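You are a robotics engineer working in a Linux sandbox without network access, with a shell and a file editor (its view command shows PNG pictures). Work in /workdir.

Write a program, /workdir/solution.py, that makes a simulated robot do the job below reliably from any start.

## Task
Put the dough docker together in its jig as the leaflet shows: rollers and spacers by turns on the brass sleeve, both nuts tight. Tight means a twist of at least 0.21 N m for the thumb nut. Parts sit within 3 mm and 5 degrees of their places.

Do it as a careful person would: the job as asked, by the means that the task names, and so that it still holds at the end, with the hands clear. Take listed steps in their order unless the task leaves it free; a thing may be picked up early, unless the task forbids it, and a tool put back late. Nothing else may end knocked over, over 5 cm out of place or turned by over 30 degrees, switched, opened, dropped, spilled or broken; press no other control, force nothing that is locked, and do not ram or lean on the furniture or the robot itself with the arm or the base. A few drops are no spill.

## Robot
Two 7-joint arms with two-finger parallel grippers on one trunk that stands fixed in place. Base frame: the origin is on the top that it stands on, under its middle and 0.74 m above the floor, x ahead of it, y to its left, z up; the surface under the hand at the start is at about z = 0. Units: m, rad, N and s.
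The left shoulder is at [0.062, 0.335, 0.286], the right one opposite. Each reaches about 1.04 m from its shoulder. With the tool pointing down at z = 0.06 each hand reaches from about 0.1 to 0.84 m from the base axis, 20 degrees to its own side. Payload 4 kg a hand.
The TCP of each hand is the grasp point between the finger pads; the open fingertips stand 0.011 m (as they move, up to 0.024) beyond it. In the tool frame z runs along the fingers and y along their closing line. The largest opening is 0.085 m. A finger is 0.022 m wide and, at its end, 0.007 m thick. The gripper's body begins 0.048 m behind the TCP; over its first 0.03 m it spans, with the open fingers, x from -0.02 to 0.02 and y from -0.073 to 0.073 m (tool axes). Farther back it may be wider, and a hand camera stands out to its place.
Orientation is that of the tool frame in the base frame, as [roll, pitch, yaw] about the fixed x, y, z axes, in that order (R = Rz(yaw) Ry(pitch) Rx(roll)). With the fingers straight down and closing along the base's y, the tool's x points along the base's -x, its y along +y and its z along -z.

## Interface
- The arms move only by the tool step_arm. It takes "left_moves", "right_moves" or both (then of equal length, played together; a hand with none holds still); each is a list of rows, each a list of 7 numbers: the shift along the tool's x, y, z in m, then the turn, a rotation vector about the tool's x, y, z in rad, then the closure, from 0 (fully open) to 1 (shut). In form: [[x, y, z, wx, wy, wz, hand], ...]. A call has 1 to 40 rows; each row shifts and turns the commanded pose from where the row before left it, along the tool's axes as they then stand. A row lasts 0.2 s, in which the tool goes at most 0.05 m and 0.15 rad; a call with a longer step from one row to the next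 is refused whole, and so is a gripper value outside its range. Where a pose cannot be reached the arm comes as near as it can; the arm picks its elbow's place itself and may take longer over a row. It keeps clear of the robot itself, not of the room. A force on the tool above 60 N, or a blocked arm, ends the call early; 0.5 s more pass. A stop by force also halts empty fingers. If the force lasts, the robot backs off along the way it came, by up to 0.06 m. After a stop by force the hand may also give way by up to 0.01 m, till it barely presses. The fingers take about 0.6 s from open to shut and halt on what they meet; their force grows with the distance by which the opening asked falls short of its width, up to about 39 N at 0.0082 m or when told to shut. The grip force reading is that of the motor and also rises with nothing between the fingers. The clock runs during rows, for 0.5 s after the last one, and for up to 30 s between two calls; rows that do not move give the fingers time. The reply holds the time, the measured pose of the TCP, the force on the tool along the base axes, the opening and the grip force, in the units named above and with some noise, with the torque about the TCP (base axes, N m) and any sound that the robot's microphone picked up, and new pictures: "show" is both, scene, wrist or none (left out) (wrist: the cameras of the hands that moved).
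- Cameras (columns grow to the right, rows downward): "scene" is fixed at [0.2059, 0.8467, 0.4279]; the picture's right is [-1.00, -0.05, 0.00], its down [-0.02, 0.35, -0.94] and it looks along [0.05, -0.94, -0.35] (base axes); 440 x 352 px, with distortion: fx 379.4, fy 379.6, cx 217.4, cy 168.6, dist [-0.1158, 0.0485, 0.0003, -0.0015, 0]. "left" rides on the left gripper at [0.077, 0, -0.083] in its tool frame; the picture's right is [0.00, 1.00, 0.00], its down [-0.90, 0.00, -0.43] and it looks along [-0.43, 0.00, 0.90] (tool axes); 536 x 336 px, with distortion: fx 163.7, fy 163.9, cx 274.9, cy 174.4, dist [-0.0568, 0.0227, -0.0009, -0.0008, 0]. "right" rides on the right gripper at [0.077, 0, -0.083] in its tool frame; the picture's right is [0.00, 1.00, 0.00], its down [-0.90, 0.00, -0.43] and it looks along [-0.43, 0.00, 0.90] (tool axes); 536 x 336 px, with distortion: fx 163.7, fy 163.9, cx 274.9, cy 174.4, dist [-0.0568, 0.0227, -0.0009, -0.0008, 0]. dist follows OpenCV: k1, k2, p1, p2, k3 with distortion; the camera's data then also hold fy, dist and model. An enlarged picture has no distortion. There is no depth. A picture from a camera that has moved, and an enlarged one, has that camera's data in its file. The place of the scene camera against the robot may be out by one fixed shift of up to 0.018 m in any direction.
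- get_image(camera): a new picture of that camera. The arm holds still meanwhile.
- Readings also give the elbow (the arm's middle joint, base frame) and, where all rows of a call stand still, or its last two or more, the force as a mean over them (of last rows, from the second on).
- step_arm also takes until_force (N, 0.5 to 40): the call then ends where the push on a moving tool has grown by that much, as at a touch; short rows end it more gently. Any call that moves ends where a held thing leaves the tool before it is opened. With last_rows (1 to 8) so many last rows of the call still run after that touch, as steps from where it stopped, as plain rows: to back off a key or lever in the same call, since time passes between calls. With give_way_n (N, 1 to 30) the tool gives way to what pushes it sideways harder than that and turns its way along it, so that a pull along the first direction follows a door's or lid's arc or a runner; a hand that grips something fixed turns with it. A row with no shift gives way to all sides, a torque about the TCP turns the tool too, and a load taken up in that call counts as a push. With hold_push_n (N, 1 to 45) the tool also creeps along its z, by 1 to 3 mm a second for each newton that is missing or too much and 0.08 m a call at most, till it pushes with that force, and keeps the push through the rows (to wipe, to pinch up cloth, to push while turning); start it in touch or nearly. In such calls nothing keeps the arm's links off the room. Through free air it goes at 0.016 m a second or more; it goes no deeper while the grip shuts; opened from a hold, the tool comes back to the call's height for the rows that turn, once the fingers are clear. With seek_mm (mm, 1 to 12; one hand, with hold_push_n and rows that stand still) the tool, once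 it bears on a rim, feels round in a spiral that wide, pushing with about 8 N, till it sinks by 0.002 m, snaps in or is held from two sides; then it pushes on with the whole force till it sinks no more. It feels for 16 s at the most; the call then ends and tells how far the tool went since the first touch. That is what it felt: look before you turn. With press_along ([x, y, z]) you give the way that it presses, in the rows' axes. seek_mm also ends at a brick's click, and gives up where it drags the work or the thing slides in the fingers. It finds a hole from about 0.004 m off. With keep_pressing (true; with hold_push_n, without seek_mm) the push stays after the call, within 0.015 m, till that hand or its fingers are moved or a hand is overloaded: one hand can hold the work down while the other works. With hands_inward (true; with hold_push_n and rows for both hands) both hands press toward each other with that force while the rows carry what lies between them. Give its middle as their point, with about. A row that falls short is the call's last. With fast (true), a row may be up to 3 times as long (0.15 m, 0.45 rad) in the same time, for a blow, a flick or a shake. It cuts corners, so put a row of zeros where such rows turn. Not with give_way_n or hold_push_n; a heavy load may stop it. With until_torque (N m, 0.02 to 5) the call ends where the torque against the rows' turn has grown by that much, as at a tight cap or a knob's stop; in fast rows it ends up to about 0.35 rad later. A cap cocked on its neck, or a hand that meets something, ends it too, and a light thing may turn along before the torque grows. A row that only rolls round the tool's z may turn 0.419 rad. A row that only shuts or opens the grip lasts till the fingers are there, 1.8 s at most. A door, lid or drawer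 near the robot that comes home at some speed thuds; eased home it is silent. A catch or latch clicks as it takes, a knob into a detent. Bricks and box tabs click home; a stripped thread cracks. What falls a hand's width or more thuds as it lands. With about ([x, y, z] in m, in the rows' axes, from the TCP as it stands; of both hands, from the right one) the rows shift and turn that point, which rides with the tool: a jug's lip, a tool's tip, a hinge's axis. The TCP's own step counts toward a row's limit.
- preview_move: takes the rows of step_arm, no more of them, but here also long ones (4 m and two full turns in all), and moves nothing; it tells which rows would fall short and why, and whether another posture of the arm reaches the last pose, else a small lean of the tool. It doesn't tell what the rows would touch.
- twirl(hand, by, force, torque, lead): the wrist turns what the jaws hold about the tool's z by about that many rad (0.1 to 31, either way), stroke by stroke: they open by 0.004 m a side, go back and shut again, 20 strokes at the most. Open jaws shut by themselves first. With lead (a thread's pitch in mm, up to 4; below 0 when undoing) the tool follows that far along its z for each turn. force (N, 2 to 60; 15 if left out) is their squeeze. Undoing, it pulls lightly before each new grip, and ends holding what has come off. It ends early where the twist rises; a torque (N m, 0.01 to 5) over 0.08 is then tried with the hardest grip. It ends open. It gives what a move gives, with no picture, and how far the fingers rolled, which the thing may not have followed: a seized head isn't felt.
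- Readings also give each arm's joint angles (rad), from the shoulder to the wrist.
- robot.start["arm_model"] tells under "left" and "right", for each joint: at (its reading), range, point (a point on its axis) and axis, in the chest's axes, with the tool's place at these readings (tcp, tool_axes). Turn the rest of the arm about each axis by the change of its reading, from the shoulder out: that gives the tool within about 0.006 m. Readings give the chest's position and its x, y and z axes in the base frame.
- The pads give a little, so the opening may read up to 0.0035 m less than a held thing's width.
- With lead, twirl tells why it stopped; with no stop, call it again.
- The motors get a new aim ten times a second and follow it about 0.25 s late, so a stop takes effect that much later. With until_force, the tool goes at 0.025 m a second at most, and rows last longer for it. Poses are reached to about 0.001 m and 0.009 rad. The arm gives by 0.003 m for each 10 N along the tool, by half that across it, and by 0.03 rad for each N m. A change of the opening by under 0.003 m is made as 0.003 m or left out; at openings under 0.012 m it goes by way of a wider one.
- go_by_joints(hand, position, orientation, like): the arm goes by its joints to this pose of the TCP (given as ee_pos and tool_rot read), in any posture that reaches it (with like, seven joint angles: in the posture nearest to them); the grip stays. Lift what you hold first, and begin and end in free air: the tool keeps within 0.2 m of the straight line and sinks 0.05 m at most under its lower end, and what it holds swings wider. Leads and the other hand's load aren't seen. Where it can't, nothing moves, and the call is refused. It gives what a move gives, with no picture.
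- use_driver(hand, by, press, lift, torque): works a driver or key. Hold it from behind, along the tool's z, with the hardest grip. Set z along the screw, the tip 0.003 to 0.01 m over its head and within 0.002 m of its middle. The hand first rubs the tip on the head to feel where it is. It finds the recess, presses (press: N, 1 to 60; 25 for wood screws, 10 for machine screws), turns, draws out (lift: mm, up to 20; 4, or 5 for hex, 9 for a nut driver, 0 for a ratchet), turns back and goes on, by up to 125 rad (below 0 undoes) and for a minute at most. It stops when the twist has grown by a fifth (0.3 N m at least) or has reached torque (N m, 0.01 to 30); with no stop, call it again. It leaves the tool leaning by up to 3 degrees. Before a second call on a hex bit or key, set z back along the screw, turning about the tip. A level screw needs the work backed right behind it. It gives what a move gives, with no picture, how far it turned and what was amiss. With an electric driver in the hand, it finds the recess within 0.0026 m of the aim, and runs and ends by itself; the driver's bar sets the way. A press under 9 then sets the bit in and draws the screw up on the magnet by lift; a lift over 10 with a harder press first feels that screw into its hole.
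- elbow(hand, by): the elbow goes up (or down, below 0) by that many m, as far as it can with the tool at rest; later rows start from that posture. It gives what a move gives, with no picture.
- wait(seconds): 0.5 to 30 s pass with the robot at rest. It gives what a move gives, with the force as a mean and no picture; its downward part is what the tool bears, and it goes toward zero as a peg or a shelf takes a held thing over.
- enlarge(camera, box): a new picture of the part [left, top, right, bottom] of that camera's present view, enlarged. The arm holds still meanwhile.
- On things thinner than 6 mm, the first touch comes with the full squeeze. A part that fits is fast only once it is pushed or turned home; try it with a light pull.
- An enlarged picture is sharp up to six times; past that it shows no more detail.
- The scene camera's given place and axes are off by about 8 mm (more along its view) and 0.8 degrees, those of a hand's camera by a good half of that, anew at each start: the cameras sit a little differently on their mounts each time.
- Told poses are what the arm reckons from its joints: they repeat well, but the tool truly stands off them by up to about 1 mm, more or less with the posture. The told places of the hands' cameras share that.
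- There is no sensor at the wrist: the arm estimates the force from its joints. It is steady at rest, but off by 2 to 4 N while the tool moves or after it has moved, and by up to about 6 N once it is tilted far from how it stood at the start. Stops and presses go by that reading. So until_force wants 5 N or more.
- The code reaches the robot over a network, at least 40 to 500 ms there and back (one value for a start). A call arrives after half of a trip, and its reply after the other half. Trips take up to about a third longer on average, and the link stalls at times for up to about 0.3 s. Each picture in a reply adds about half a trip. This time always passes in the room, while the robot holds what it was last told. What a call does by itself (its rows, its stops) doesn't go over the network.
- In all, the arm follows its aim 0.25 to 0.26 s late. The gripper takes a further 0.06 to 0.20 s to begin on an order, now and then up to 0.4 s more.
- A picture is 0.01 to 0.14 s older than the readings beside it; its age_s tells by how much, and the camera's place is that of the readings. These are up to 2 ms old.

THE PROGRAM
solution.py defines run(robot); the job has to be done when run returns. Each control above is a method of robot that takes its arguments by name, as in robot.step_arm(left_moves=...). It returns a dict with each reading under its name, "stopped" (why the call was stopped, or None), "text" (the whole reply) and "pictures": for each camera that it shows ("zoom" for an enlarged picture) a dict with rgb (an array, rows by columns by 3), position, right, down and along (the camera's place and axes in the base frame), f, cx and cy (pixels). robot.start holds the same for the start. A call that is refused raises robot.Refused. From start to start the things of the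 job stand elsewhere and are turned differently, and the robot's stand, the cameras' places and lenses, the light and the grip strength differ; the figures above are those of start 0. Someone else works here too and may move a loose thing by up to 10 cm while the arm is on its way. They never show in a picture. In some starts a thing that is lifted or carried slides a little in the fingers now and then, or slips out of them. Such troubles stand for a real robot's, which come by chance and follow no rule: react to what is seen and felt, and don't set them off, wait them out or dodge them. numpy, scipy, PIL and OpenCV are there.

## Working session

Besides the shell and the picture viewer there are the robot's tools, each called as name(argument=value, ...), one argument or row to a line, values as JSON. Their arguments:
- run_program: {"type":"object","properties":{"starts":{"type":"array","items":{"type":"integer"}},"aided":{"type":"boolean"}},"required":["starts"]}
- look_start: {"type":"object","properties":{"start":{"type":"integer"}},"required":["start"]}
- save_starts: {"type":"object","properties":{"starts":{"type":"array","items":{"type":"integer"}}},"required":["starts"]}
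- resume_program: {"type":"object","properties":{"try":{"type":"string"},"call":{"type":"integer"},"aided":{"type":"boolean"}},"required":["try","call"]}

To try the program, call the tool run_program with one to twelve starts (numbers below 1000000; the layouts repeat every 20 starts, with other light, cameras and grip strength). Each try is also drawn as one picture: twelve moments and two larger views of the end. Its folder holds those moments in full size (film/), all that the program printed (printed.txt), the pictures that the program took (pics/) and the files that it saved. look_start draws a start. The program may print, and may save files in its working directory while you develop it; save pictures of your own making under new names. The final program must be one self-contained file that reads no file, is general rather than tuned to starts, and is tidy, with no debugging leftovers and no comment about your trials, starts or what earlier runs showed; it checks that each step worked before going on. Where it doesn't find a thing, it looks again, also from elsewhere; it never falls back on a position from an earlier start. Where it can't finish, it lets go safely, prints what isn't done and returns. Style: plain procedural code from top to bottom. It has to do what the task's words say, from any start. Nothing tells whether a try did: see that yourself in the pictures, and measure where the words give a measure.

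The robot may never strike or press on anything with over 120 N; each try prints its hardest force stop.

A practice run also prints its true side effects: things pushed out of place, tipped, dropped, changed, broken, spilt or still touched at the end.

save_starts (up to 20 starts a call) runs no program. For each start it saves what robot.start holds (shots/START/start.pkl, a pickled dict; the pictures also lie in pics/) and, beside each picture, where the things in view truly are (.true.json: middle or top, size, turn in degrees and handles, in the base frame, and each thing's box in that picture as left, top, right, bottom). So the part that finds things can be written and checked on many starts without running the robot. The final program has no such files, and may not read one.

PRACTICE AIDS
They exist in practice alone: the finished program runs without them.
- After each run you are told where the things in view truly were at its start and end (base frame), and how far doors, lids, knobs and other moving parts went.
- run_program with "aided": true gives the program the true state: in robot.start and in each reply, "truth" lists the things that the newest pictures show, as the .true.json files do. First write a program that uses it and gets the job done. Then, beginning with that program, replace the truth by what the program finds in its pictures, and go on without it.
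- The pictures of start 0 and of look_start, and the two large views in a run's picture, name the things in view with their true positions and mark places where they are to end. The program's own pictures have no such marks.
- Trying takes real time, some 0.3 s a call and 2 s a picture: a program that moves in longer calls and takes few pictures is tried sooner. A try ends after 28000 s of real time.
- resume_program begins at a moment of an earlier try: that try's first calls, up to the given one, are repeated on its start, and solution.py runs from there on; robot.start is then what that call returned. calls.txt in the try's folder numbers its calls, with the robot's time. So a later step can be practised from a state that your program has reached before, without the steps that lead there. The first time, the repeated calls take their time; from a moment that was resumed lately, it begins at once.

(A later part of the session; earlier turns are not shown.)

```bash
cd /workdir && cat src/3_see.py src/4_find.py
```

```text
# ---------------------------------------------------------------- pictures

def camera_axes(picture):
    u, _, v = np.linalg.svd(np.c_[picture["right"], picture["down"], picture["along"]])
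    return u @ v


def camera_skew(hand, picture):
    """How far the told place of a camera lies from where the told pose of its tool puts it."""
    return picture["position"] - camera_axes(picture) @ S.mount[hand].T @ CAMERA_SEAT - tool(hand)[0]


def as_view(hand, picture):
    """A picture without distortion, with its camera and the pose of the tool that took it."""
    S.skew[hand] += 0.3 * (camera_skew(hand, picture) - S.skew[hand])
    p, R = picture["position"] - S.skew[hand], camera_axes(picture)
    tool_axes = R @ S.mount[hand].T
    return Record(hand=hand, p=p, R=R, f=picture["f"], c=np.array([picture["cx"], picture["cy"]]) - 0.5,
                  rgb=picture["rgb"], tone=np.log(picture["rgb"].astype(np.float32) + 25), tensors={},
                  tool=(p - tool_axes @ CAMERA_SEAT, tool_axes), holding=hand in S.held)


def look(hand, points=None, margin=0.03):
    """Takes a picture: all of the camera's view, or enlarged to hold the points and a margin round them."""
    lens = S.lenses[hand]
    size = np.array(lens["rgb"].shape[1::-1])
    box = np.r_[0, 0, size]
    if points is not None:
        p, R = tool(hand)
        around = np.reshape(points, (-1, 1, 3)) + margin * np.r_[np.eye(3), -np.eye(3)]
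        seen = ((around.reshape(-1, 3) - p) @ R - CAMERA_SEAT) @ S.mount[hand]
        flat = np.clip(seen[:, :2] / np.maximum(seen[:, 2:], 0.02), -1.6, 1.6)
        r2 = (flat ** 2).sum(1, keepdims=True)
        pixels = [lens["cx"], lens["cy"]] + lens["f"] * flat * (1 + lens["dist"][0] * r2 + lens["dist"][1] * r2 ** 2)
        half = size / 2 * np.clip((np.ptp(pixels, axis=0) / size).max(), 1 / 6, 1)
        middle = np.clip((pixels.min(0) + pixels.max(0)) / 2, half, size - half)
        box = np.r_[middle - half, middle + half]
    return as_view(hand, call("enlarge", camera=hand, box=np.round(box).astype(int).tolist())["pictures"]["zoom"])


def eye(view):
    """The camera's pose, corrected by what is known of how it sits on its mount."""
    error = S.mount_error[view.hand]
    return view.p + view.R @ error[:3], view.R @ rot(error[3:])


def project(view, points):
    p, R = eye(view)
    seen = (points - p) @ R
    return view.c + view.f * seen[..., :2] / np.maximum(seen[..., 2:], 1e-3)


def rays(view, pixels):
    flat = (np.asarray(pixels, float) - view.c) / view.f
    return unit(np.concatenate([flat, np.ones_like(flat[..., :1])], axis=-1)) @ eye(view)[1].T


def on_level(view, pixels, z):
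    """Where the pixels' rays meet the level z."""
    p, along = eye(view)[0], rays(view, pixels)
    return p + along * (z - p[2]) / np.minimum(along[..., 2:], -0.05)


def in_sight(view, pixels):
    """Which pixels lie in the picture and clear of the open gripper."""
    across, down = np.moveaxis((pixels - view.c) / view.f, -1, 0)
    behind_gripper = (down > 0.65) | ((down > 0.15) & (abs(across) > 0.3) & (abs(across) < 2.2 * down + 0.3))
    return ((pixels > 2) & (pixels < np.array(view.rgb.shape[1::-1]) - 3)).all(-1) & (view.holding | ~behind_gripper)


def sample(image, pixels):
    """The image's values at a rows-by-columns array of pixels."""
    return cv2.remap(image, pixels.astype(np.float32), None, cv2.INTER_LINEAR, borderMode=cv2.BORDER_REPLICATE)


# ---------------------------------------------------------------- outlines: rows of point and tangent

def arc(x, y, z, radius, first=0.0, last=2 * np.pi, count=32):
    a = first + (np.arange(count) + 0.5) / count * (last - first)
    return np.c_[x + radius * np.cos(a), y + radius * np.sin(a), np.full(count, z), -np.sin(a), np.cos(a), 0 * a]


def segment(a, b, count):
    a, b = np.array(a, float), np.array(b, float)
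    return np.c_[a + np.outer((np.arange(count) + 0.5) / count, b - a), np.tile(unit(b - a), (count, 1))]


def flanks(seen_from, x, radius, low, high, count):
    """The two sides of an upright cylinder."""
    towards = seen_from - x * X
    spread = np.arccos(min(1.0, radius / np.hypot(towards[0], towards[1])))
    feet = [x * X + radius * bearing(heading(towards) + side * spread) for side in (1, -1)]
    return [segment(foot + low * Z, foot + high * Z, count) for foot in feet] if spread > 0.3 else []


def hole(shape, x, z):
    """The bore's edge under its chamfer, and the chamfer's fainter rim, in the face at z."""
    return [arc(x, 0, z - np.sign(z) * CHAMFER, shape.bore, count=24), arc(x, 0, z, shape.bore + CHAMFER, count=8)]


def stadium(z):
    radius = SHAPES["plate"].radius
    return ([segment([-POST_X, s * radius, z], [POST_X, s * radius, z], 20) for s in (1, -1)]
            + [arc(s * POST_X, 0, z, radius, -s * np.pi / 2, (2 - s) * np.pi / 2, 12) for s in (1, -1)])


def jig_outline(seen_from):
    lines = stadium(FRAME_TOP - 0.0005)
    for s in (1, -1):
        z = 0.011 * (s * seen_from[:2] < [0.105, 0.045])
        lines += [segment([s * 0.105, -0.04, z[0]], [s * 0.105, 0.04, z[0]], 8),
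                  segment([-0.1, s * 0.045, z[1]], [0.1, s * 0.045, z[1]], 16),
                  arc(s * 0.094, 0.034, 0.013, 0.0047, count=12), arc(s * 0.094, -0.034, 0.013, 0.0047, count=12),
                  arc(s * POST_X, 0, POST_TOP, 0.003, count=12)]
        lines += flanks(seen_from, s * POST_X, POST_RADIUS, SLEEVE_TOP, POST_TOP - 0.001, 6)
    return lines


def near_rim(seen_from, z, radius):
    """The half of a cylinder's rim that faces the camera."""
    return arc(0, 0, z, radius, heading(seen_from) - 1.4, heading(seen_from) + 1.4, 12)


def collar_outline(seen_from):
    head, end = -SHAPES["nut"].half, -underside("nut")
    return flanks(seen_from, 0, COLLAR_RADIUS, end, head, 2) + [near_rim(seen_from, z, COLLAR_RADIUS) for z in (head, end)]


def round_outline(kind, seen_from):
    shape, beside = SHAPES[kind], np.hypot(seen_from[0], seen_from[1])
    lines = flanks(seen_from, 0, shape.radius + RIDGE * (kind == "nut"), -shape.half, shape.half, 24 if kind in TUBES else 5)
    for end, face in ((1, shape.half), (-1, -underside(kind))):
        facing = end * seen_from[2] - shape.half
        if facing > 0.05 * beside:
            lines += [arc(0, 0, end * shape.half, shape.radius)] + (hole(shape, 0, face) if facing > 0.15 * beside else [])
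        elif beside > 1.05 * shape.radius:
            lines.append(near_rim(seen_from, end * shape.half, shape.radius))
    return lines + (collar_outline(seen_from) if kind == "nut" and seen_from[2] < 0.25 * beside else [])


def knurling(seen_from):
    ridges = [SHAPES["nut"].radius * bearing(heading(seen_from) + angle) for angle in np.linspace(-0.9, 0.9, 17)]
    return [segment(ridge - 0.0035 * Z, ridge + 0.0035 * Z, 4) for ridge in ridges]


def outline(view, part, textured=False):
    """The edges that a thing shows to the camera, in the base frame; if textured, with a nut's knurling."""
    seen_from = part.R.T @ (eye(view)[0] - part.p)
    near = np.sign(seen_from[2])
    if part.kind == "jig":
        lines = jig_outline(seen_from)
    elif part.kind == "post":
        lines = [arc(0, 0, 0, 0.003, count=24)] + flanks(seen_from, 0, POST_RADIUS, -0.011, -0.001, 10)
    elif part.kind == "collar":
        lines = collar_outline(seen_from)
    elif part.kind == "plate":
        shape = SHAPES["plate"]
        lines = stadium(near * shape.half) + hole(shape, POST_X, near * shape.half) + hole(shape, -POST_X, near * shape.half)
    elif part.kind == "roller":
        shape = SHAPES["roller"]
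        lines = [arc(0, 0, near * shape.half, shape.radius)] + hole(shape, 0, near * shape.half)
        for R, s in product([rot(k * PIN_STEP * Z) for k in range(12)], (1, -1)):
            lines.append(segment(R @ [0.021, s * 0.003, 0], R @ [PIN_REACH, s * 0.0015, 0], 2))
    else:
        lines = round_outline(part.kind, seen_from)
    if textured and part.kind == "nut" and abs(unit(seen_from)[2]) < 0.45:
        lines += knurling(seen_from)
    lines = np.vstack(lines)
    return part.p + lines[:, :3] @ part.R.T, lines[:, 3:] @ part.R.T


# ---------------------------------------------------------------- fitting outlines to pictures

def normals(view, points, tangents):
    along = project(view, points + 1e-4 * tangents) - project(view, points) + 1e-9
    return unit(along)[:, ::-1] * [-1, 1]


def pixels_per_metre(view, point):
    p, R = eye(view)
    return view.f / max((point - p) @ R[:, 2], 0.03)


def edge_directions(view, blur):
    """The doubled direction of the edge at each pixel, near unit length where the edge is clear."""
    blur = max(0.8, round(blur * 2) / 2)
    if blur not in view.tensors:
        soft = cv2.GaussianBlur(view.tone, (0, 0), min(blur, 1.5))
        gx, gy = cv2.Sobel(soft, -1, 1, 0) / 8, cv2.Sobel(soft, -1, 0, 1) / 8
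        tensor = np.dstack([(gx * gx - gy * gy).sum(2), (2 * gx * gy).sum(2), (gx * gx + gy * gy).sum(2)])
        view.tensors[blur] = cv2.GaussianBlur(tensor[..., :2] / (tensor[..., 2:] + 0.025 ** 2), (0, 0), blur * 0.7)
    return view.tensors[blur]


def agreement(view, part, shifts=np.zeros((1, 3)), blur=0.0):
    """How well the outline lies on edges, from about 0 to 1, for each shift of the thing."""
    points, tangents = outline(view, part, textured=True)
    nx, ny = normals(view, points, tangents).T
    pixels = project(view, points + shifts[:, None])
    field = sample(edge_directions(view, blur * pixels_per_metre(view, part.p)), pixels)
    shown = in_sight(view, pixels)
    along = (field[..., 0] * (nx * nx - ny * ny) + field[..., 1] * 2 * nx * ny) * shown
    return along.sum(1) / np.maximum(shown.sum(1), 0.7 * len(points))


def search(view, part, step, reaches, turns=np.zeros((1, 3))):
    """Lays the thing where its outline agrees best, among turns and a grid of shifts."""
    shifts = grid(step, *reaches)
    turned = [thing(part.kind, part.p, rot(turn) @ part.R) for turn in turns]
    scores = np.array([agreement(view, option, shifts, step / 2) for option in turned])
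    best_turn, best_shift = np.unravel_index(scores.argmax(), scores.shape)
    part.p, part.R, part.score = part.p + shifts[best_shift], turned[best_turn].R, scores.max()


def edge_offsets(view, part, reach):
    """Outline points, how their pixels move with them, the pixel offsets to the nearest clear edges, and weights."""
    points, tangents = outline(view, part)
    pixels, across = project(view, points), normals(view, points, tangents)
    reach = max(2.0, reach * pixels_per_metre(view, part.p))
    steps = np.arange(-reach - 1, reach + 1.1, 0.5)
    soft = cv2.GaussianBlur(view.tone, (0, 0), 0.8)
    profile = sum(sample(soft, (pixels + side * across[:, ::-1] * [-1, 1])[:, None] + steps[:, None] * across[:, None])
                  for side in (-1.2, 0, 1.2)) / 3
    slope = np.linalg.norm(profile[:, 2:] - profile[:, :-2], axis=2)
    before, middle, after, steps = slope[:, :-2], slope[:, 1:-1], slope[:, 2:], steps[2:-2]
    merit = np.minimum(middle, 0.2) * (middle > before) * (middle >= after) * np.exp(-0.5 * (steps / reach) ** 2)
    best = np.arange(len(points)), merit.argmax(1)
    offsets = steps[best[1]] + 0.25 * (before - after)[best] / np.minimum((before - 2 * middle + after)[best], -1e-6)
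    weights = np.minimum(merit[best] / 0.06, 1) ** 2 * in_sight(view, pixels) / (1 + (2.5 * offsets / reach) ** 2)
    gains = np.stack([((project(view, points + 1e-5 * axis) - pixels) * across).sum(1) * 1e5 for axis in np.eye(3)], 1)
    return points, gains, offsets, weights


def fit(views, part, doubt, reaches=(0.002, 0.002, 0.0012, 0.0008, 0.0006, 0.0006), axes=np.eye(3), mount_doubt=None):
    """Refines a thing's pose on the edges in the views.

    doubt holds how far its shift and turn along the axes may be out; with mount_doubt the camera's
    seat on its mount is refined as well.
    """
    doubt = np.r_[doubt, np.full(6, 1e-9) if mount_doubt is None else mount_doubt]
    total = np.zeros(12)
    for reach in reaches:
        normal, pull = np.diag(1 / doubt ** 2), -total / doubt ** 2
        for view in views:
            points, gains, offsets, weights = edge_offsets(view, part, reach)
            p, R = eye(view)
            slopes = np.c_[gains @ axes, np.cross(points - part.p, gains) @ axes,
                           -gains @ R, -np.cross(points - p, gains) @ R]
            normal += slopes.T @ (slopes * weights[:, None]) / 4
            pull += slopes.T @ (offsets * weights) / 4
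        change = np.linalg.solve(normal, pull)
        total += change
        part.p, part.R = part.p + axes @ change[:3], rot(axes @ change[3:6]) @ part.R
        S.mount_error[views[0].hand] += change[6:]
    part.score = float(np.mean([agreement(view, part)[0] for view in views]))
# ---------------------------------------------------------------- recognising things

def colour_masks(view):
    """For each kind of thing, the pixels that have about its colour, judged against the wooden top's."""
    tone = cv2.GaussianBlur(np.log(view.rgb.astype(np.float32) + 8), (0, 0), 0.8)
    values = np.dstack([tone[..., 1], tone[..., 0] - tone[..., 1], tone[..., 2] - tone[..., 1]])
    woody = (values[..., 1] - values[..., 2] > 0.2) & (values[..., 1] > 0.03)
    if woody.mean() > 0.3 or view.hand not in S.wood:
        S.wood[view.hand] = np.median(values[woody], axis=0)
    light, red, blue = np.moveaxis(values - S.wood[view.hand], -1, 0)
    grey, brass = (abs(red + 0.22) < 0.14) & (abs(blue - 0.35) < 0.2), blue < -0.22
    masks = {"board": (red < -0.36) & (blue > 0.5), "jig": grey & (light < -0.1), "plate": grey & (light > -0.1),
             "roller": grey & (light > 0.25), "spacer": (red < -0.42) & (blue < 0.3),
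             "nut": brass | (light > 0.45) & (blue < 0.32), "grip": (light < -0.25) & (red > 0.03),
             "sleeve": brass | (light < -0.3) & (red > -0.35) & (blue < 0.3)}
    masks["wood"] = (abs(red) < 0.1) & (abs(blue) < 0.16) & (light > -0.45) & ~masks["grip"]
    masks["empty"] = masks["wood"] | masks["board"]
    return masks


def opened(mask, size):
    """The mask without what is thinner than so many pixels."""
    return cv2.morphologyEx(mask.astype(np.uint8), cv2.MORPH_OPEN, np.ones((size, size)))


def within(view, mask, points):
    """Which of the points show in the mask."""
    pixels = project(view, points)
    columns, rows = np.clip(np.round(pixels), 0, np.array(mask.shape[::-1]) - 1).astype(int).T
    return in_sight(view, pixels) & (mask[rows, columns] > 0)


def silhouette(view, part):
    return cv2.convexHull(np.clip(project(view, outline(view, part)[0]), -9999, 9999).astype(np.float32))


def cover(view, part):
    """The mask of the pixels that a part takes up."""
    corners = np.round(silhouette(view, part)).astype(np.int32)
    return cv2.fillConvexPoly(np.zeros(view.rgb.shape[:2], np.uint8), corners, 1) > 0


def tint(view, mask, part):
    """The share of a part's pixels that lie in the mask."""
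    covered = cover(view, part)
    return (mask & covered).sum() / max(covered.sum(), 1)


def patches(view, mask, least, most):
    """The middle pixels of the mask's patches whose area on the top lies between these bounds."""
    found = []
    for contour in cv2.findContours(mask.astype(np.uint8), cv2.RETR_LIST, cv2.CHAIN_APPROX_NONE)[0]:
        if len(contour) > 12 and cv2.contourArea(contour, True) < 0:
            rim = cv2.convexHull(contour)[:, 0].astype(float)
            area = cv2.contourArea(on_level(view, rim, 0.005)[:, :2].astype(np.float32))
            if least < area < most and rays(view, rim)[:, 2].max() < -0.4:
                found.append(np.array(cv2.minAreaRect(contour)[0]))
    return found


def attitudes(kind):
    """The axes in which a thing may lie: those of it standing, and those of it leaning or fallen over."""
    period, count = {"jig": (np.pi, 36), "plate": (np.pi, 36), "roller": (PIN_STEP, 6)}.get(kind, (1.0, 1))
    standing = [rot(k * period / count * Z) for k in range(count)]
    if kind in TUBES:
        return standing, [rot(np.pi / 2 * bearing(angle)) for angle in np.arange(0, np.pi, np.pi / 24)]
    tilts = {"jig": (), "plate": (), "roller": (0.3,)}.get(kind, (0.4, 0.8, 1.2, np.pi / 2))
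    return standing, [rot(tilt * bearing(angle)) @ R for tilt in tilts for angle in np.arange(12) * np.pi / 6 for R in standing[::2]]


def recognise(view, kind, pixel, span, step, height=None):
    """The thing of this kind that best explains the edges round a pixel, however it lies."""
    best = thing(kind, 0 * Z)
    for choices, handicap in zip(attitudes(kind), (0.0, 0.04)):
        support = PLATE_REST if kind == "plate" else BOARD_TOP / 2
        options = [thing(kind, on_level(view, pixel, support + resting_height(kind, R) if height is None else height), R)
                   for R in choices]
        for option in options:
            search(view, option, step, [span * X, span * Y])
        for option in sorted(options, key=lambda option: -option.score)[:3]:
            lean = 0.2 if handicap else 1e-6
            fit([view], option, [span, span, 0.006, lean, lean, 0.1], step * np.array([2, 1.5, 1, 0.7, 0.5]))
            if option.score > best.score + handicap:
                best = option
        if best.score > 0.75:
            break
    return best


def right_way_up(views, nut):
    """The nut with its collar at the end where it shows, or else at the hidden end."""
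    options, evidence = [nut, turned_over(nut)], []
    for option in options:
        fit(views, option, [0.003, 0.003, 0.003, 0.05, 0.05, 1e-6])
        hidden = unit(eye(views[0])[0] - option.p) @ option.R[:, 2] > 0.3
        collar = agreement(views[0], thing("collar", option.p, option.R), grid(0.0004, 0.0008 * X, 0.0008 * Y))
        evidence.append(0.35 if hidden else collar.max())
    return options[np.argmax(evidence)]


def own_patch(view, ring):
    """The hull of the patch that has a ring's colour and about its size and place; None if there is none."""
    scale, pixel = pixels_per_metre(view, ring.p), project(view, ring.p).tolist()
    size = 1 + 2 * round(0.0006 * scale)
    mask = opened(1 - opened(~colour_masks(view)[ring.kind], size), size)
    for contour in cv2.findContours(mask, cv2.RETR_EXTERNAL, cv2.CHAIN_APPROX_SIMPLE)[0]:
        hull = cv2.convexHull(contour).astype(np.float32)
        if 2.2e-4 < cv2.contourArea(hull) / scale ** 2 < 1.1e-3 and cv2.pointPolygonTest(hull, pixel, True) > -0.008 * scale:
            return hull
    return None


def overlap(first, second):
    shared = cv2.intersectConvexConvex(first, second)[0]
    return shared / (cv2.contourArea(first) + cv2.contourArea(second) - shared)


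def centroid(hull):
    moments = cv2.moments(hull)
    return np.array([moments["m10"], moments["m01"]]) / moments["m00"]


def by_silhouette(views, part):
    """A ring seen from the side has few clear edges; this lays it so that it fills its patch, if it can."""
    hulls = [own_patch(view, part) for view in views]
    if any(hull is None for hull in hulls):
        return part

    def filling(option):
        return np.mean([overlap(silhouette(view, option), hull) for view, hull in zip(views, hulls)])

    def misfit(change, option):
        option = changed(option, change)
        return -filling(option) - 0.25 * np.mean([agreement(view, option) for view in views])

    options, middle = [], centroid(hulls[0])
    for tilt, angle in product(np.arange(1, 12 if part.kind == "nut" else 7) * np.pi / 12, np.arange(24) * np.pi / 12):
        R = rot(tilt * bearing(angle))
        z = BOARD_TOP / 2 + resting_height(part.kind, R)
        off = centroid(silhouette(views[0], thing(part.kind, on_level(views[0], middle, z), R))) - middle
        options.append(thing(part.kind, on_level(views[0], middle - off, z), R))
    settings = {"initial_simplex": np.eye(6, 5) * [0.002, 0.002, 0.002, 0.1, 0.1], "maxfev": 120}
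    results = [(minimize(misfit, np.zeros(5), (option,), "Nelder-Mead", options=settings), option)
               for option in sorted(options, key=lambda option: misfit(np.zeros(5), option))[:4]]
    result, option = min(results, key=lambda pair: pair[0].fun)
    best = changed(option, result.x)
    best.score = LIKELY
    return best if filling(best) > 0.85 else part


def out_of_question(view, kind, pixel):
    """Whether a pixel shows the docker itself, a tall thing of the room or a place beyond all reach."""
    ray = np.array([on_level(view, pixel, z) for z in np.arange(0.005, POST_TOP, 0.01)])
    for x in (0.0,) if kind == "plate" else (POST_X, -POST_X):
        if np.hypot(*(ray - on_jig(x, 0))[:, :2].T).min() < 0.016:
            return True
    beside = np.hypot(*(S.room[:, None, :2] - ray[2:, :2]).T).T
    return ((beside < 0.01) & (S.room[:, 2:3] > ray[2:, 2])).any() or all(
        apart(ray[0, :2], S.arms[hand].shoulder[:2]) > 0.95 for hand in S.calibrated)


def identify(view, masks, kind, pixel):
    """The part of this kind that shows at a pixel; None unless its shape and its colour bear it out."""
    part = recognise(view, kind, pixel, 0.014 if kind in TUBES else 0.006, 0.002)
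    if kind in RINGS and part.score < LIKELY:
        part = by_silhouette([view], part)
    return part if part.score > 0.52 and tint(view, masks[kind], part) > (0.22 if kind == "sleeve" else 0.38) else None


def forget(part):
    S.parts = [other for other in S.parts if other is not part]


def enter(part):
    """Puts a part on the list of loose parts, unless a likelier one is listed at its place."""
    rival = next((other for other in S.parts if apart(other.p[:2], part.p[:2]) < 0.02), None)
    if rival and rival.score >= part.score:
        return
    if rival and rival.kind == part.kind:
        vars(rival).update(vars(part))
    else:
        forget(rival)
        S.parts.append(part)


def note_parts(view, kinds):
    """Brings the list of loose parts, and of bare spots, up to date with a picture."""
    masks = colour_masks(view)
    S.parts = [part for part in S.parts if not in_sight(view, project(view, outline(view, part)[0])).all()
               or tint(view, masks["empty"], part) < 0.85]
    for kind in kinds:
        for pixel in patches(view, masks[kind], *SHAPES[kind].patch):
            part = not out_of_question(view, kind, pixel) and identify(view, masks, kind, pixel)
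            if part:
                enter(part)
    disc = np.vstack([arc(0, 0, 0, radius)[:, :3] for radius in (0.01, 0.025, 0.04)])
    for spot in at_height(np.round(eye(view)[0] / 0.05) * 0.05, 0) + grid(0.05, 0.25 * X, 0.25 * Y):
        if within(view, masks["wood"], spot + disc).all() and all(apart(spot, other) > 0.01 for other in S.bare):
            S.bare.append(spot)


def stereo_points(first, second):
    """The places of the pixels that match between two pictures taken side by side."""
    (p, R), baseline = eye(first), eye(second)[0] - eye(first)[0]
    right = unit(baseline)
    down = unit(np.cross(R[:, 2], right))
    axes = np.c_[right, down, np.cross(right, down)]
    flat = np.dstack(np.meshgrid(np.arange(-360, 260), np.arange(-170, 170))) / first.f
    along = np.dstack([flat, np.ones(flat.shape[:2])]) @ axes.T
    pixels = [project(view, eye(view)[0] + along) for view in (first, second)]
    matcher = cv2.StereoSGBM_create(0, 96, 7, P1=1200, P2=4700, disp12MaxDiff=1, uniquenessRatio=12,
                                    speckleWindowSize=80, speckleRange=1)
    disparity = matcher.compute(sample(first.rgb, pixels[0]), sample(second.rgb, pixels[1])) / 16
    points = p + along * (first.f * np.linalg.norm(baseline) / np.maximum(disparity, 1))[..., None]
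    return points[in_sight(first, pixels[0]) & in_sight(second, project(second, points)) & (disparity > 8)]


def map_room(pairs):
    """Columns for the tall things round the work, such as the leaflets."""
    points = np.vstack([stereo_points(*pair) for pair in pairs])
    points = points[(points[:, 2] > 0.04) & (points[:, 2] < 0.3)]
    for view in [view for pair in pairs for view in pair]:
        seen_through = cv2.erode(colour_masks(view)["empty"].astype(np.uint8), np.ones((5, 5)))
        points = points[~within(view, seen_through, points)]
    known = [*robot_columns()[:, :2], on_jig(POST_X, 0)[:2], on_jig(-POST_X, 0)[:2]]
    for place, radius in zip(known, [0.11] * (len(known) - 2) + [0.06] * 2):
        points = points[np.hypot(*(points[:, :2] - place).T) > radius]
    cells, index = np.unique(np.round(points[:, :2] / 0.015), axis=0, return_inverse=True)
    heights = [points[index.ravel() == k, 2] for k in range(len(cells))]
    S.room = np.array([[*(0.015 * cell), np.percentile(z, 90) + 0.01, 0.011] for cell, z in zip(cells, heights)
                       if len(z) >= 8]).reshape(-1, 4)
    crowd = np.array([len(near) for near in cKDTree(S.room[:, :2]).query_ball_point(S.room[:, :2], 0.06)], int)
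    S.room = S.room[crowd >= 14]
```

```bash
cd /workdir && cat src/5_plan.py src/6_look.py
```

```text
# ---------------------------------------------------------------- planning

def hand_hull(width):
    """Balls (x, y, z, radius) that cover the fingers, and balls that cover the rest of the hand."""
    tip, half = fingertip(width), width / 2
    fingers = [[x, s * (half + radius), tip - back, radius] for s in (1, -1) for x in (-0.0075, 0, 0.0075)
               for back, radius in ((0.0035, 0.0035), (0.012, 0.0045), (0.024, 0.006))]
    body = [[0, s * y, z, radius] for s in (1, -1) for y, z, radius in
            ((half + 0.012, tip - 0.043, 0.015), (0.04 + 0.3 * half, -0.052, 0.02), (0.045, -0.078, 0.024))]
    body += [[0, 0, -0.072, 0.024], [0, 0, -0.11, 0.042], [0, 0, -0.15, 0.045], [0, 0, -0.18, 0.065],
             [0, 0, -0.24, 0.05], [0, 0, -WRIST_TO_TCP, 0.055], [0.082, 0, -0.092, 0.028], [0.055, 0, -0.115, 0.028]]
    return np.array(fingers), np.array(body)


def gap(balls, pose, columns):
    """The least room between balls that ride with a pose and upright columns (x, y, top, radius)."""
    centres = pose[0] + balls[:, :3] @ pose[1].T
    room = centres[:, 2] - balls[:, 3]
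    if len(columns):
        beside = np.hypot(centres[:, :1] - columns[:, 0], centres[:, 1:2] - columns[:, 1]) - columns[:, 3]
        above = centres[:, 2:] - columns[:, 2]
        outside = np.hypot(np.maximum(beside, 0), np.maximum(above, 0)) + np.minimum(np.maximum(beside, above), 0)
        room = np.minimum(room, outside.min(1) - balls[:, 3])
    return room.min()


def robot_columns():
    """Columns for the arms' feet and the mast between them."""
    return np.array([[*S.arms[hand].shoulder[:2], 0.3, 0.05] for hand in HANDS] + [[-0.05, 0, 0.1, 0.055], [-0.05, 0, 0.8, 0.025]])


def tall_things(part=None, post=None):
    """Columns for all that stands in the way, but for the part to be taken or the post to be served."""
    columns = list(robot_columns())
    for x in (POST_X, -POST_X):
        if S.jig and x != post:
            columns.append([*on_jig(x, 0)[:2], POST_TOP + 0.003, 0.015])
            if x > 0 and S.stack_top > FRAME_TOP:
                columns.append([*on_jig(x, 0)[:2], S.stack_top, PIN_REACH])
    for other in S.parts:
        if other is not part and other.kind in TUBES and upright(other):
            columns.append([*other.p[:2], other.p[2] + SHAPES[other.kind].half, SHAPES[other.kind].radius + 0.004])
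    return np.vstack([columns, S.room])


def plan_way(hand, poses, width, columns, height=TRAVEL_HEIGHT, wrist_room=0.0):
    """A way from overhead through the poses, with the arm's postures and a cost; None if there is none."""
    columns = columns[np.hypot(*(columns[:, :2] - poses[0][0][:2]).T) < 0.45]
    top = overhead(hand, poses[0], height)
    for swivel in (0, 0.35, -0.35, 0.7, -0.7):
        bents = []
        for pose in poses[::-1] + [top]:
            bents.insert(0, posture(hand, pose, swivel, *bents[:1]))
            if bents[0] is None:
                break
        if bents[0] and abs(np.diff([bent.angles for bent in bents], axis=0)).max() < 1.3:
            break
    else:
        return None
    if abs(bents[-1].angles[6]) > S.arms[hand].limits[6, 1] - wrist_room:
        return None
    fingers, body = hand_hull(width)
    passed = poses + [(poses[0][0] + k * (top[0] - poses[0][0]), top[1]) for k in (0.25, 0.5, 1.0)]
    forearm = np.c_[np.linspace(bents[-1].wrist, bents[-1].elbow, 5), np.full(5, 0.05)]
    room = min([gap(body, pose, columns) for pose in passed] + [gap(forearm, (0 * Z, np.eye(3)), columns)])
    if room < 0.003 or min(gap(fingers, pose, columns) for pose in passed) < -0.0005:
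        return None
    cost = (abs(swivel) + 40 * max(0.0, 0.035 - room) + 0.25 * apart(bents[1].angles, joints(hand))
            + 20 * max(0.0, 0.28 - bents[-1].span, bents[-1].span - 0.70) + 2 * max(0.0, 0.45 - abs(bents[-1].angles[5]))
            + max(0.0, abs(bents[-1].angles[6]) - 2.4))
    return Record(hand=hand, top=top, poses=poses, angles=[bent.angles for bent in bents], cost=cost, width=width)


def was_refused(hand, R, refused):
    return any(way.hand == hand and np.linalg.norm(turn_between(way.top[1], R)) < 0.45 for way in refused)


def cheapest(ways):
    return min((way for way in ways if way), key=lambda way: way.cost, default=None)


def carrying(held, centre, yaw, tilt=0.0):
    """The tool's pose that has the held part at this place, upright or tilted about the closing line."""
    R = rot(yaw * Z) @ rot(tilt * Y) @ held.R.T
    return centre - R @ held.p, R


def lowest_hold(held, step):
    """How low the part's middle can be brought on its post before the post's tip meets the palm."""
    return max(step.z, POST_TOP + 0.006 - (0.048 + held.p[2]))


def aside_pose(held, step, yaw):
    """The pose from which the camera sees both the held part and the post."""
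    p, R = carrying(held, on_jig(step.x, POST_TOP + 0.018 + underside(held.kind)), yaw)
    forward = unit(at_height(np.cross(R[:, 1], -Z), 0))
    return p - (0.032 * R[:, 1] if held.kind == "plate" else (0.018 + SHAPES[held.kind].width / 2) * forward), R


def plan_placing(hand, held, step, refused=()):
    """The best way to bring a held part onto its post."""
    period = {"plate": np.pi, "roller": PIN_STEP}.get(held.kind, np.pi / 8)
    columns, ways = tall_things(post=step.x), []
    for yaw in heading(S.jig.R[:, 0]) + step.turn + np.arange(0, 2 * np.pi - 0.01, period):
        poses = [aside_pose(held, step, yaw), carrying(held, on_jig(step.x, lowest_hold(held, step)), yaw)]
        if not was_refused(hand, poses[0][1], refused):
            way = plan_way(hand, poses, SHAPES[held.kind].width + 0.012, columns, travel_height(held.kind))
            if way:
                way.yaw = yaw
                ways.append(way)
    return cheapest(ways)


def plan_over_post(hand, x, heights, refused=(), wrist_room=0.0):
    """The best way for an empty hand to point straight down at a post, through these heights."""
    columns = tall_things(post=x)
    turns = [rot(yaw * Z) @ DOWN for yaw in heading(-tool(hand)[1][:, 0]) + np.arange(0, 2 * np.pi, np.pi / 8)]
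    return cheapest(plan_way(hand, [(on_jig(x, z), R) for z in heights], 0.05, columns, wrist_room=wrist_room)
                    for R in turns if not was_refused(hand, R, refused))


def plan_setting_down(hand, held, refused=()):
    """The best way to put a held part on a bare spot of the top, as nearly upright as the hand can turn it."""
    columns, ways, width = tall_things(), [], SHAPES[held.kind].width + 0.012
    taken = [(S.jig.p, 0.15)] + [(part.p, 0.08) for part in S.parts] + [(column, 0.18) for column in robot_columns()]
    spots = [spot for spot in S.bare if all(apart(place[:2], spot[:2]) > reach for place, reach in taken)]
    for tilt in np.radians((0, 20, 40, 70, 80, 90, 180) if held.kind in RINGS else (0, 90)):
        above = (resting_height(held.kind, rot(tilt * Y)) + 0.003) * Z
        if gap(hand_hull(width)[1], carrying(held, above, 0.0, tilt), []) < 0.003:
            continue
        for spot in sorted(spots, key=lambda spot: apart(spot, S.jig.p))[:30:2]:
            square = cheapest(plan_way(hand, [(spot + 0.025 * Z, rot(yaw * Z) @ DOWN)], width, columns) for yaw in (0, 2, 4))
            for yaw in np.arange(0, 2 * np.pi, np.pi / 4) if square else ():
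                p, R = carrying(held, spot + above, yaw, tilt)
                way = not was_refused(hand, R, refused) and plan_way(hand, [(p + HOVER * Z, R), (p, R)], width, columns)
                if way:
                    way.cost += square.cost
                    way.place = spot + above, yaw, tilt
                    ways.append(way)
        if ways:
            break
    return cheapest(ways)


def hold(kind, lean, depth, over):
    """The part's pose in the tool's axes for a grasp that leans by this angle about the closing line.

    The fingers' farthest corners are depth below the part's top, and over beyond its axis.
    """
    shape = SHAPES[kind]
    R = rot(-lean * Y) @ DOWN
    sideways = -R[:, 0] * (np.sign(lean) or 1.0)
    tip = (R[:, 2] * (shape.half - depth + HALF_PAD * abs(np.sin(lean)))
           + sideways * (over - HALF_PAD * abs(np.cos(lean))))
    return thing(kind, fingertip(shape.width) * Z - tip, R)


def holds(part):
    """The ways to hold a part, each with a cost; a nut on its head is taken from the side, to turn it over."""
    shape = SHAPES[part.kind]
    if part.R[2, 2] < -0.5:
        return [(0.1 * (65 - lean), turned_over(hold(part.kind, np.radians(lean), 0.0085, 0.012))) for lean in (65, 57, 50)]
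    if part.R[2, 2] > 0.5:
        leans = (0, 6, -6) if part.kind == "roller" else (0, 10, -10, 20, -20, 30, 40)
        depth = min(shape.depth, part.p[2] + shape.half - 0.0015) if upright(part) else shape.depth
        return [(0.05 * abs(lean) + 0.3 * (lean < 0), hold(part.kind, np.radians(lean), depth,
                 HALF_PAD + 0.009 * abs(np.sin(np.radians(lean))))) for lean in leans]
    depths = (0.035, 0.05, 0.06) if part.kind in TUBES else (shape.depth + 0.004,)
    return [(0.03 * abs(lean + 50) + 10 * depth, hold(part.kind, np.radians(lean), depth, min(0.010, shape.radius - 0.0015)))
            for lean in (-50, -40, -60, -30, -70) for depth in depths]


def stances(part):
    """The part's axes for each direction from which the fingers may close on it."""
    if part.kind == "plate":
        return [part.R @ rot(turn * Z) for turn in (0, np.pi)]
    if part.kind == "roller":
        return [part.R @ rot((k + 0.5) * PIN_STEP * Z) for k in range(12)]
    ends = (1, -1) if abs(part.R[2, 2]) <= 0.5 and part.kind != "nut" else (1,)
    axes = []
    for axis in [end * part.R[:, 2] for end in ends]:
        level = unit(np.cross(Z, axis) + 1e-9 * Y)
        axes += [np.c_[np.cross(level, axis), level, axis] @ rot(k * np.pi / 12 * Z) for k in range(24)]
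    return axes


def to_be_righted(part):
    """A ring needs a square hold to go on its post, so one that does not lie flat is first laid so."""
    return part.kind in RINGS and part.R[2, 2] < 0.98


def plan_grasp(part, step, refused, changeover):
    """The best way to take a part, with a hand and a hold that can also bring it where it is to go.

    changeover is the cost of taking it with the hand that is not at work.
    """
    columns, best = tall_things(part=part), None
    width = SHAPES[part.kind].width + 0.014
    for (extra, held), hand in product(holds(part), S.calibrated):
        extra += changeover * (hand != S.busy)
        if best and extra > best.cost:
            continue
        ways = []
        for axes in stances(part):
            R = axes @ held.R.T
            p = part.p - R @ held.p
            if R[2, 2] < -0.4 and abs(R[2, 1]) < 0.45 and not was_refused(hand, R, refused):
                way = plan_way(hand, [(p + HOVER * Z, R), (p, R)], width, columns)
                if way:
                    way.cost += extra + 3 * abs(R[2, 1]) + 300 * max(0.0, 0.001 - gap(hand_hull(width)[0], (p, R), part.clutter))
                    way.held = thing(part.kind, held.p, held.R @ rot((part.kind == "roller") * PIN_STEP / 2 * Z))
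                    ways.append(way)
        way = cheapest(ways)
        if way and (best is None or way.cost < best.cost):
            if plan_setting_down(hand, way.held) if to_be_righted(part) else plan_placing(hand, way.held, step):
                best = way
    return best
# ---------------------------------------------------------------- looking round

def go_above(point, forward, height):
    """Brings a camera high above a point, as near as an arm can; returns the way, or None.

    The way's second pose lies a little to the side, for a stereo picture.
    """
    columns, ways = tall_things(), []
    places = [point] + [point + reach * bearing(k * np.pi / 3) for reach in (0.1, 0.2) for k in range(6)]
    places = [place for place in places if all(apart(place[:2], arm.shoulder[:2]) > 0.16 for arm in S.arms.values())]
    for hand, place, turn in product(S.calibrated or HANDS, places, np.arange(-np.pi, np.pi, np.pi / 4)):
        p, R = overhead(hand, (place, rot((heading(forward) + turn) * Z) @ DOWN), height)
        inward = np.sign((0.4 - apart(p[:2], S.arms[hand].shoulder[:2])) * (p - S.arms[hand].shoulder) @ R[:, 1])
        way = plan_way(hand, [(p, R), (p + 0.05 * (inward or 1) * R[:, 1], R)], WIDEST, columns, height)
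        if way:
            way.cost += abs(wrapped(turn, np.pi)) + 0.3 * abs(turn) + 15 * apart(p[:2], point[:2]) + (hand != S.busy)
            ways.append(way)
    for way in sorted(ways, key=lambda way: way.cost)[:16:3]:
        if go_high(way):
            open_wide(way.hand)
            return way
    return None


def open_wide(hand):
    if S.asked[hand] < WIDEST:
        set_fingers(hand, WIDEST)


def look_down(hand, point):
    """An enlarged picture of the top round a point."""
    return look(hand, at_height(point, 0), 0.17)


def look_over(hand, point, kind):
    """Notes the loose parts round a point, and makes sure of doubtful ones of this kind in larger pictures."""
    wide = look_down(hand, point)
    note_parts(wide, S.wanted)
    for part in list(S.parts):
        if part.kind == kind and part.score < SURE and in_sight(wide, project(wide, part.p)):
            view = look(hand, ends_of(part))
            seen = identify(view, colour_masks(view), kind, project(view, part.p))
            if seen and seen.score >= LIKELY:
                part.p, part.R, part.score = seen.p, seen.R, max(seen.score, SURE)
            else:
                forget(part)


def find_jig():
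    """Finds the jig, and by the blue board on its right which way round it stands."""
    for x, y in ((0.36, 0.1), (0.36, 0.45), (0.36, -0.3), (0.6, 0.0), (0.2, 0.0), (0.2, 0.7), (0.2, -0.7)):
        way = go_above(np.array([x, y, 0.0]), X, 0.40)
        if way is None:
            continue
        wide = look(way.hand)
        masks = colour_masks(wide)
        greys = [opened(masks["jig"], 5), opened(masks["jig"] | masks["plate"], 5), masks["jig"]]
        for pixel in [pixel for grey in greys for pixel in patches(wide, grey, 0.012, 0.032)]:
            middle = at_height(on_level(wide, pixel, 0.01), 0)
            view = look(way.hand, middle, 0.13)
            jig = recognise(view, "jig", project(view, middle), 0.018, 0.003, height=0.0)
            middle, yaw = on_level(view, project(view, jig.p), 0.0), heading(jig.R[:, 0])
            field = middle + grid(0.01, 0.12 * bearing(yaw), 0.12 * bearing(yaw + np.pi / 2))
            blue = [within(wide, masks["board"], field - 0.25 * bearing(yaw + turn)).sum() for turn in (0, np.pi)]
            if jig.score > 0.45 and max(blue) > 60 + 3 * min(blue):
                S.jig = thing("jig", middle, rot((yaw + np.pi * np.argmax(blue)) * Z))
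                return
    raise Stuck("the jig and the parts board are not to be seen")


def vantages(along, across):
    """Points round the jig, in a winding order."""
    points = [S.jig.p + S.jig.R @ [x, y, 0] for k, x in enumerate(along) for y in across[::(-1) ** k]]
    return points if apart(points[0], tool(S.busy)[0]) < apart(points[-1], tool(S.busy)[0]) else points[::-1]


def survey():
    """Finds the jig, the tall things about it and the loose parts, and calibrates the cameras."""
    find_jig()
    tiles, pairs = [], []
    for point in vantages((0.3, 0.0, -0.3), (-0.13, 0.13)):
        way = go_above(point, -S.jig.R[:, 1], 0.36)
        if way:
            tiles.append(look_down(way.hand, point))
            first = look(way.hand)
            if move(way.hand, way.poses[1:]):
                pairs.append((first, look(way.hand)))
    if not pairs:
        raise Stuck("the top cannot be looked over")
    map_room(pairs)
    for hand in sorted(HANDS, key=lambda hand: hand != S.busy):
        calibrate(hand, 0.0) or calibrate(hand, 0.4)
    if not S.calibrated:
        raise Stuck("neither hand camera could be calibrated on the jig")
    map_room(pairs)
    for view in tiles:
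        note_parts(view, SHAPES)


def calibrate(hand, twist):
    """Looks at the jig from several sides, to learn where it is and how the camera sits on this hand."""
    columns, square, leaning = tall_things(), [], []
    for yaw in np.arange(0, 2 * np.pi, np.pi / 8):
        R = rot(yaw * Z) @ DOWN
        square.append(plan_way(hand, [(on_jig(0, 0.215) - 0.04 * R[:, 0], R)], WIDEST, columns))
        leaning.append(plan_way(hand, [(on_jig(0, 0.2) - 0.02 * R[:, 0], R @ rot(0.45 * Y))], WIDEST, columns))
    square, leaning = list(filter(None, square)), list(filter(None, leaning))
    if len(square) < 6 or not leaning:
        return False
    middle = np.clip(np.median([way.angles[1][6] for way in square]), -1.0, 1.0) + twist
    picks, views = [(square, middle - 1.5), (square, middle), (leaning, middle), (square, middle + 1.5)], []
    for ways, angle in picks if joints(hand)[6] < middle else picks[::-1]:
        for way in sorted(ways, key=lambda way: abs(way.angles[1][6] - angle) + 0.3 * way.cost)[:3]:
            if go_high(way) and go_low(way):
                views.append(look(hand, [on_jig(x, z) for x in (-0.075, 0.075) for z in (0, 0.1)], 0.045))
                break
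    return len(views) >= 3 and fit_mount(hand, views)


def fit_mount(hand, views):
    """Fits the jig's place and the camera's seat together; tells whether they explain the pictures."""
    S.mount_error[hand] = np.zeros(6)
    seen = [thing("jig", S.jig.p, S.jig.R) for _ in views]
    for view, jig in zip(views, seen):
        search(view, jig, 0.003, [0.03 * X, 0.03 * Y], np.outer([-0.06, -0.03, 0, 0.03, 0.06], Z))
    slopes = np.vstack([np.c_[np.eye(2), -view.R[:2, :2]] for view in views])
    guess = np.linalg.lstsq(slopes, np.concatenate([jig.p[:2] for jig in seen]), rcond=None)[0]
    S.mount_error[hand][:2] = guess[2:]
    jig = thing("jig", at_height(guess, 0), max(seen, key=lambda jig: jig.score).R)
    fit(views, jig, [0.01, 0.01, 0.0003, 1e-6, 1e-6, 0.05], np.repeat([0.007, 0.005, 0.003, 0.002, 0.001], 4),
        mount_doubt=[0.005, 0.005, 0.012, 0.01, 0.01, 0.01])
    if jig.score > 0.6:
        S.jig = S.calibrated[hand] = jig
    return jig.score > 0.6


def failures(part):
    return sum(failed.kind == part.kind and apart(failed.p, part.p) < 0.02 for failed in S.failed)


def find(kind):
    """A loose part of this kind. Looks first where a part went missing, and all round if none is known for sure."""
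    places = sorted((at_height(part.p, 0) for part in S.parts if part.kind == kind), key=lambda p: apart(p, S.jig.p))
    places += vantages((0.2, -0.2), (-0.05, 0.2)) + vantages((0.45, 0.15, -0.15, -0.45), (-0.2, 0.05, 0.3))
    while S.missed or places and all(part.kind != kind or part.score < SURE or failures(part) > 1 for part in S.parts):
        point = (S.missed or places).pop(0)
        way = go_above(point, -S.jig.R[:, 1], TRAVEL_HEIGHT)
        if way:
            look_over(way.hand, point, kind)
    parts = [part for part in S.parts if part.kind == kind and failures(part) < 4]
    if not parts:
        raise Stuck(f"no loose {kind} that can be taken is to be seen")
    return min(parts, key=lambda part: (part.score < SURE, failures(part), apart(part.p, S.jig.p)))


def examine(hand, part):
    """Looks at a part from close by and from higher up; updates its pose and tells whether it is there."""
    near = look(hand, ends_of(part), 0.045)
    move(hand, [overhead(hand, S.aim[hand], S.aim[hand][0][2] + HOVER)])
    far = look(hand, ends_of(part), 0.06)
    seen = recognise(near, part.kind, project(near, part.p), 0.015, 0.0015)
    search(far, seen, 0.001, [0.025 * unit(seen.p - eye(near)[0])])
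    fit([near, far], seen, [0.005, 0.005, 0.005, 0.1, 0.1, 0.1])
    if seen.kind == "nut":
        seen = right_way_up([near, far], seen)
    if seen.kind in RINGS and (seen.score < 0.65 or abs(unit(eye(near)[0] - seen.p) @ seen.R[:, 2]) < 0.6):
        seen = by_silhouette([near, far], seen)
    if abs(seen.R[2, 2]) > np.cos(0.2 if seen.kind == "nut" else 0.13):
        seen.R = swing(seen.R[:, 2], np.sign(seen.R[2, 2]) * Z) @ seen.R
        fit([near, far], seen, [0.005, 0.005, 0.005, 1e-6, 1e-6, 0.1])
        rest = seen.p[2] - resting_height(seen.kind, seen.R)
        support = min((0.0, BOARD_TOP, PLATE_REST), key=lambda level: abs(level - rest))
        if abs(support - rest) < 0.0025:
            seen.p = on_level(near, project(near, seen.p), seen.p[2] + support - rest)
            fit([near, far], seen, [0.002, 0.002, 1e-6, 1e-6, 1e-6, 0.05], (0.0008, 0.0006))
    seen.p = on_level(near, project(near, seen.p), max(seen.p[2], resting_height(seen.kind, seen.R)))
    masks = colour_masks(far)
    mounted = min(apart(seen.p[:2], on_jig(x, 0)[:2]) for x in (POST_X, -POST_X)) < 0.01
    if mounted or seen.score < 0.48 or tint(far, masks[seen.kind], seen) < 0.15:
        return False
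    around = at_height(seen.p, 0.004) + grid(0.004, 0.06 * X, 0.06 * Y)
    strange = opened(~masks["empty"] & (cv2.dilate(cover(far, seen).astype(np.uint8), np.ones((13, 13))) == 0), 7)
    tops = np.where(within(far, strange, around), 0.02, np.where(within(far, masks["board"], around), BOARD_TOP, 0))
    seen.score = max(seen.score, SURE)
    seen.clutter = np.c_[around[:, :2], tops, np.full(len(tops), 0.002)][tops > 0]
    vars(part).update(vars(seen))
    return True


def measure_in_hand(hand):
    """Looks at the held part, which may have slid, and updates its pose in the fingers.

    One picture tells little of its depth, so a part that is about where it was gripped keeps that depth.
    """
    held = S.held[hand]
    view = look(hand, ends_of(in_base(held, tool(hand))), 0.012 + min(SHAPES[held.kind].width / 2, 0.022))
    p, R = view.tool
    gripped, stay, slid = (in_base(held, view.tool) for _ in range(3))
    search(view, stay, 0.0005, [0.002 * R[:, 0], 0.0015 * R[:, 1], 0.002 * R[:, 2]])
    fit([view], stay, [0.002, 0.001, 0.001, 0.004, 0.01, 0.01], axes=R)
    ray = stay.p - eye(view)[0]
    at_depth = stay.p - ray * ((stay.p - gripped.p) @ R[:, 2]) / (ray @ R[:, 2])
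    if apart(at_depth, gripped.p) < 0.0012:
        stay.p = at_depth
    search(view, slid, 0.001, [0.012 * R[:, 0], 0.012 * R[:, 2]], np.outer(np.arange(-0.5, 0.51, 0.05), R[:, 1]))
    fit([view], slid, [0.004, 0.001, 0.004, 0.01, 0.1, 0.01], axes=R)
    seen = slid if slid.score > stay.score + 0.06 else stay
    S.held[hand] = thing(held.kind, R.T @ (seen.p - p), R.T @ seen.R)


def find_posts(hand, xs):
    """Looks at the tips of these posts and shifts the jig to them, for the frame has some play; tells if any shows."""
    shifts, scores = [], []
    for x in xs:
        post = thing("post", on_jig(x, POST_TOP))
        view = look(hand, post.p, 0.012)
        search(view, post, 0.0004, [0.003 * X, 0.003 * Y])
        fit([view], post, [0.001, 0.001, 1e-6, 1e-6, 1e-6, 1e-6], (0.0008, 0.0006, 0.0005))
        scores.append(post.score)
        if post.score > 0.5:
            shifts.append(post.p - on_jig(x, POST_TOP))
    if shifts:
        S.jig.p = S.jig.p + at_height(np.mean(shifts, axis=0), 0)
    return max(scores) > 0.25


def height_on_post(hand, step):
    """How far above its place the step's part is seen on its post; None if it is not seen there."""
    refused = []
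    for _ in range(3):
        way = go(lambda others: plan_over_post(hand, step.x, [0.185], refused + others))
        if way is None:
            break
        part = thing(step.kind, on_jig(step.x, step.z), rot(step.turn * Z) @ S.jig.R)
        view = look(hand, ends_of(part) + [on_jig(step.x, POST_TOP)], 0.035)
        rise_to = min(0.026, (POST_TOP + 0.008 - step.z) / 2 + 0.003)
        part.p = part.p + (rise_to - 0.006) * Z
        turns = np.outer(np.arange(-3, 3) * PIN_STEP / 6 if step.kind == "roller" else [0], Z)
        search(view, part, 0.0007, [0.0007 * X, 0.0007 * Y, rise_to * Z], turns)
        fit([view], part, [0.0005, 0.0005, 0.002, 1e-6, 1e-6, 0.03], (0.001, 0.0008, 0.0006))
        if part.score > 0.4:
            return part.p[2] - step.z
        refused.append(way)
    return None
```

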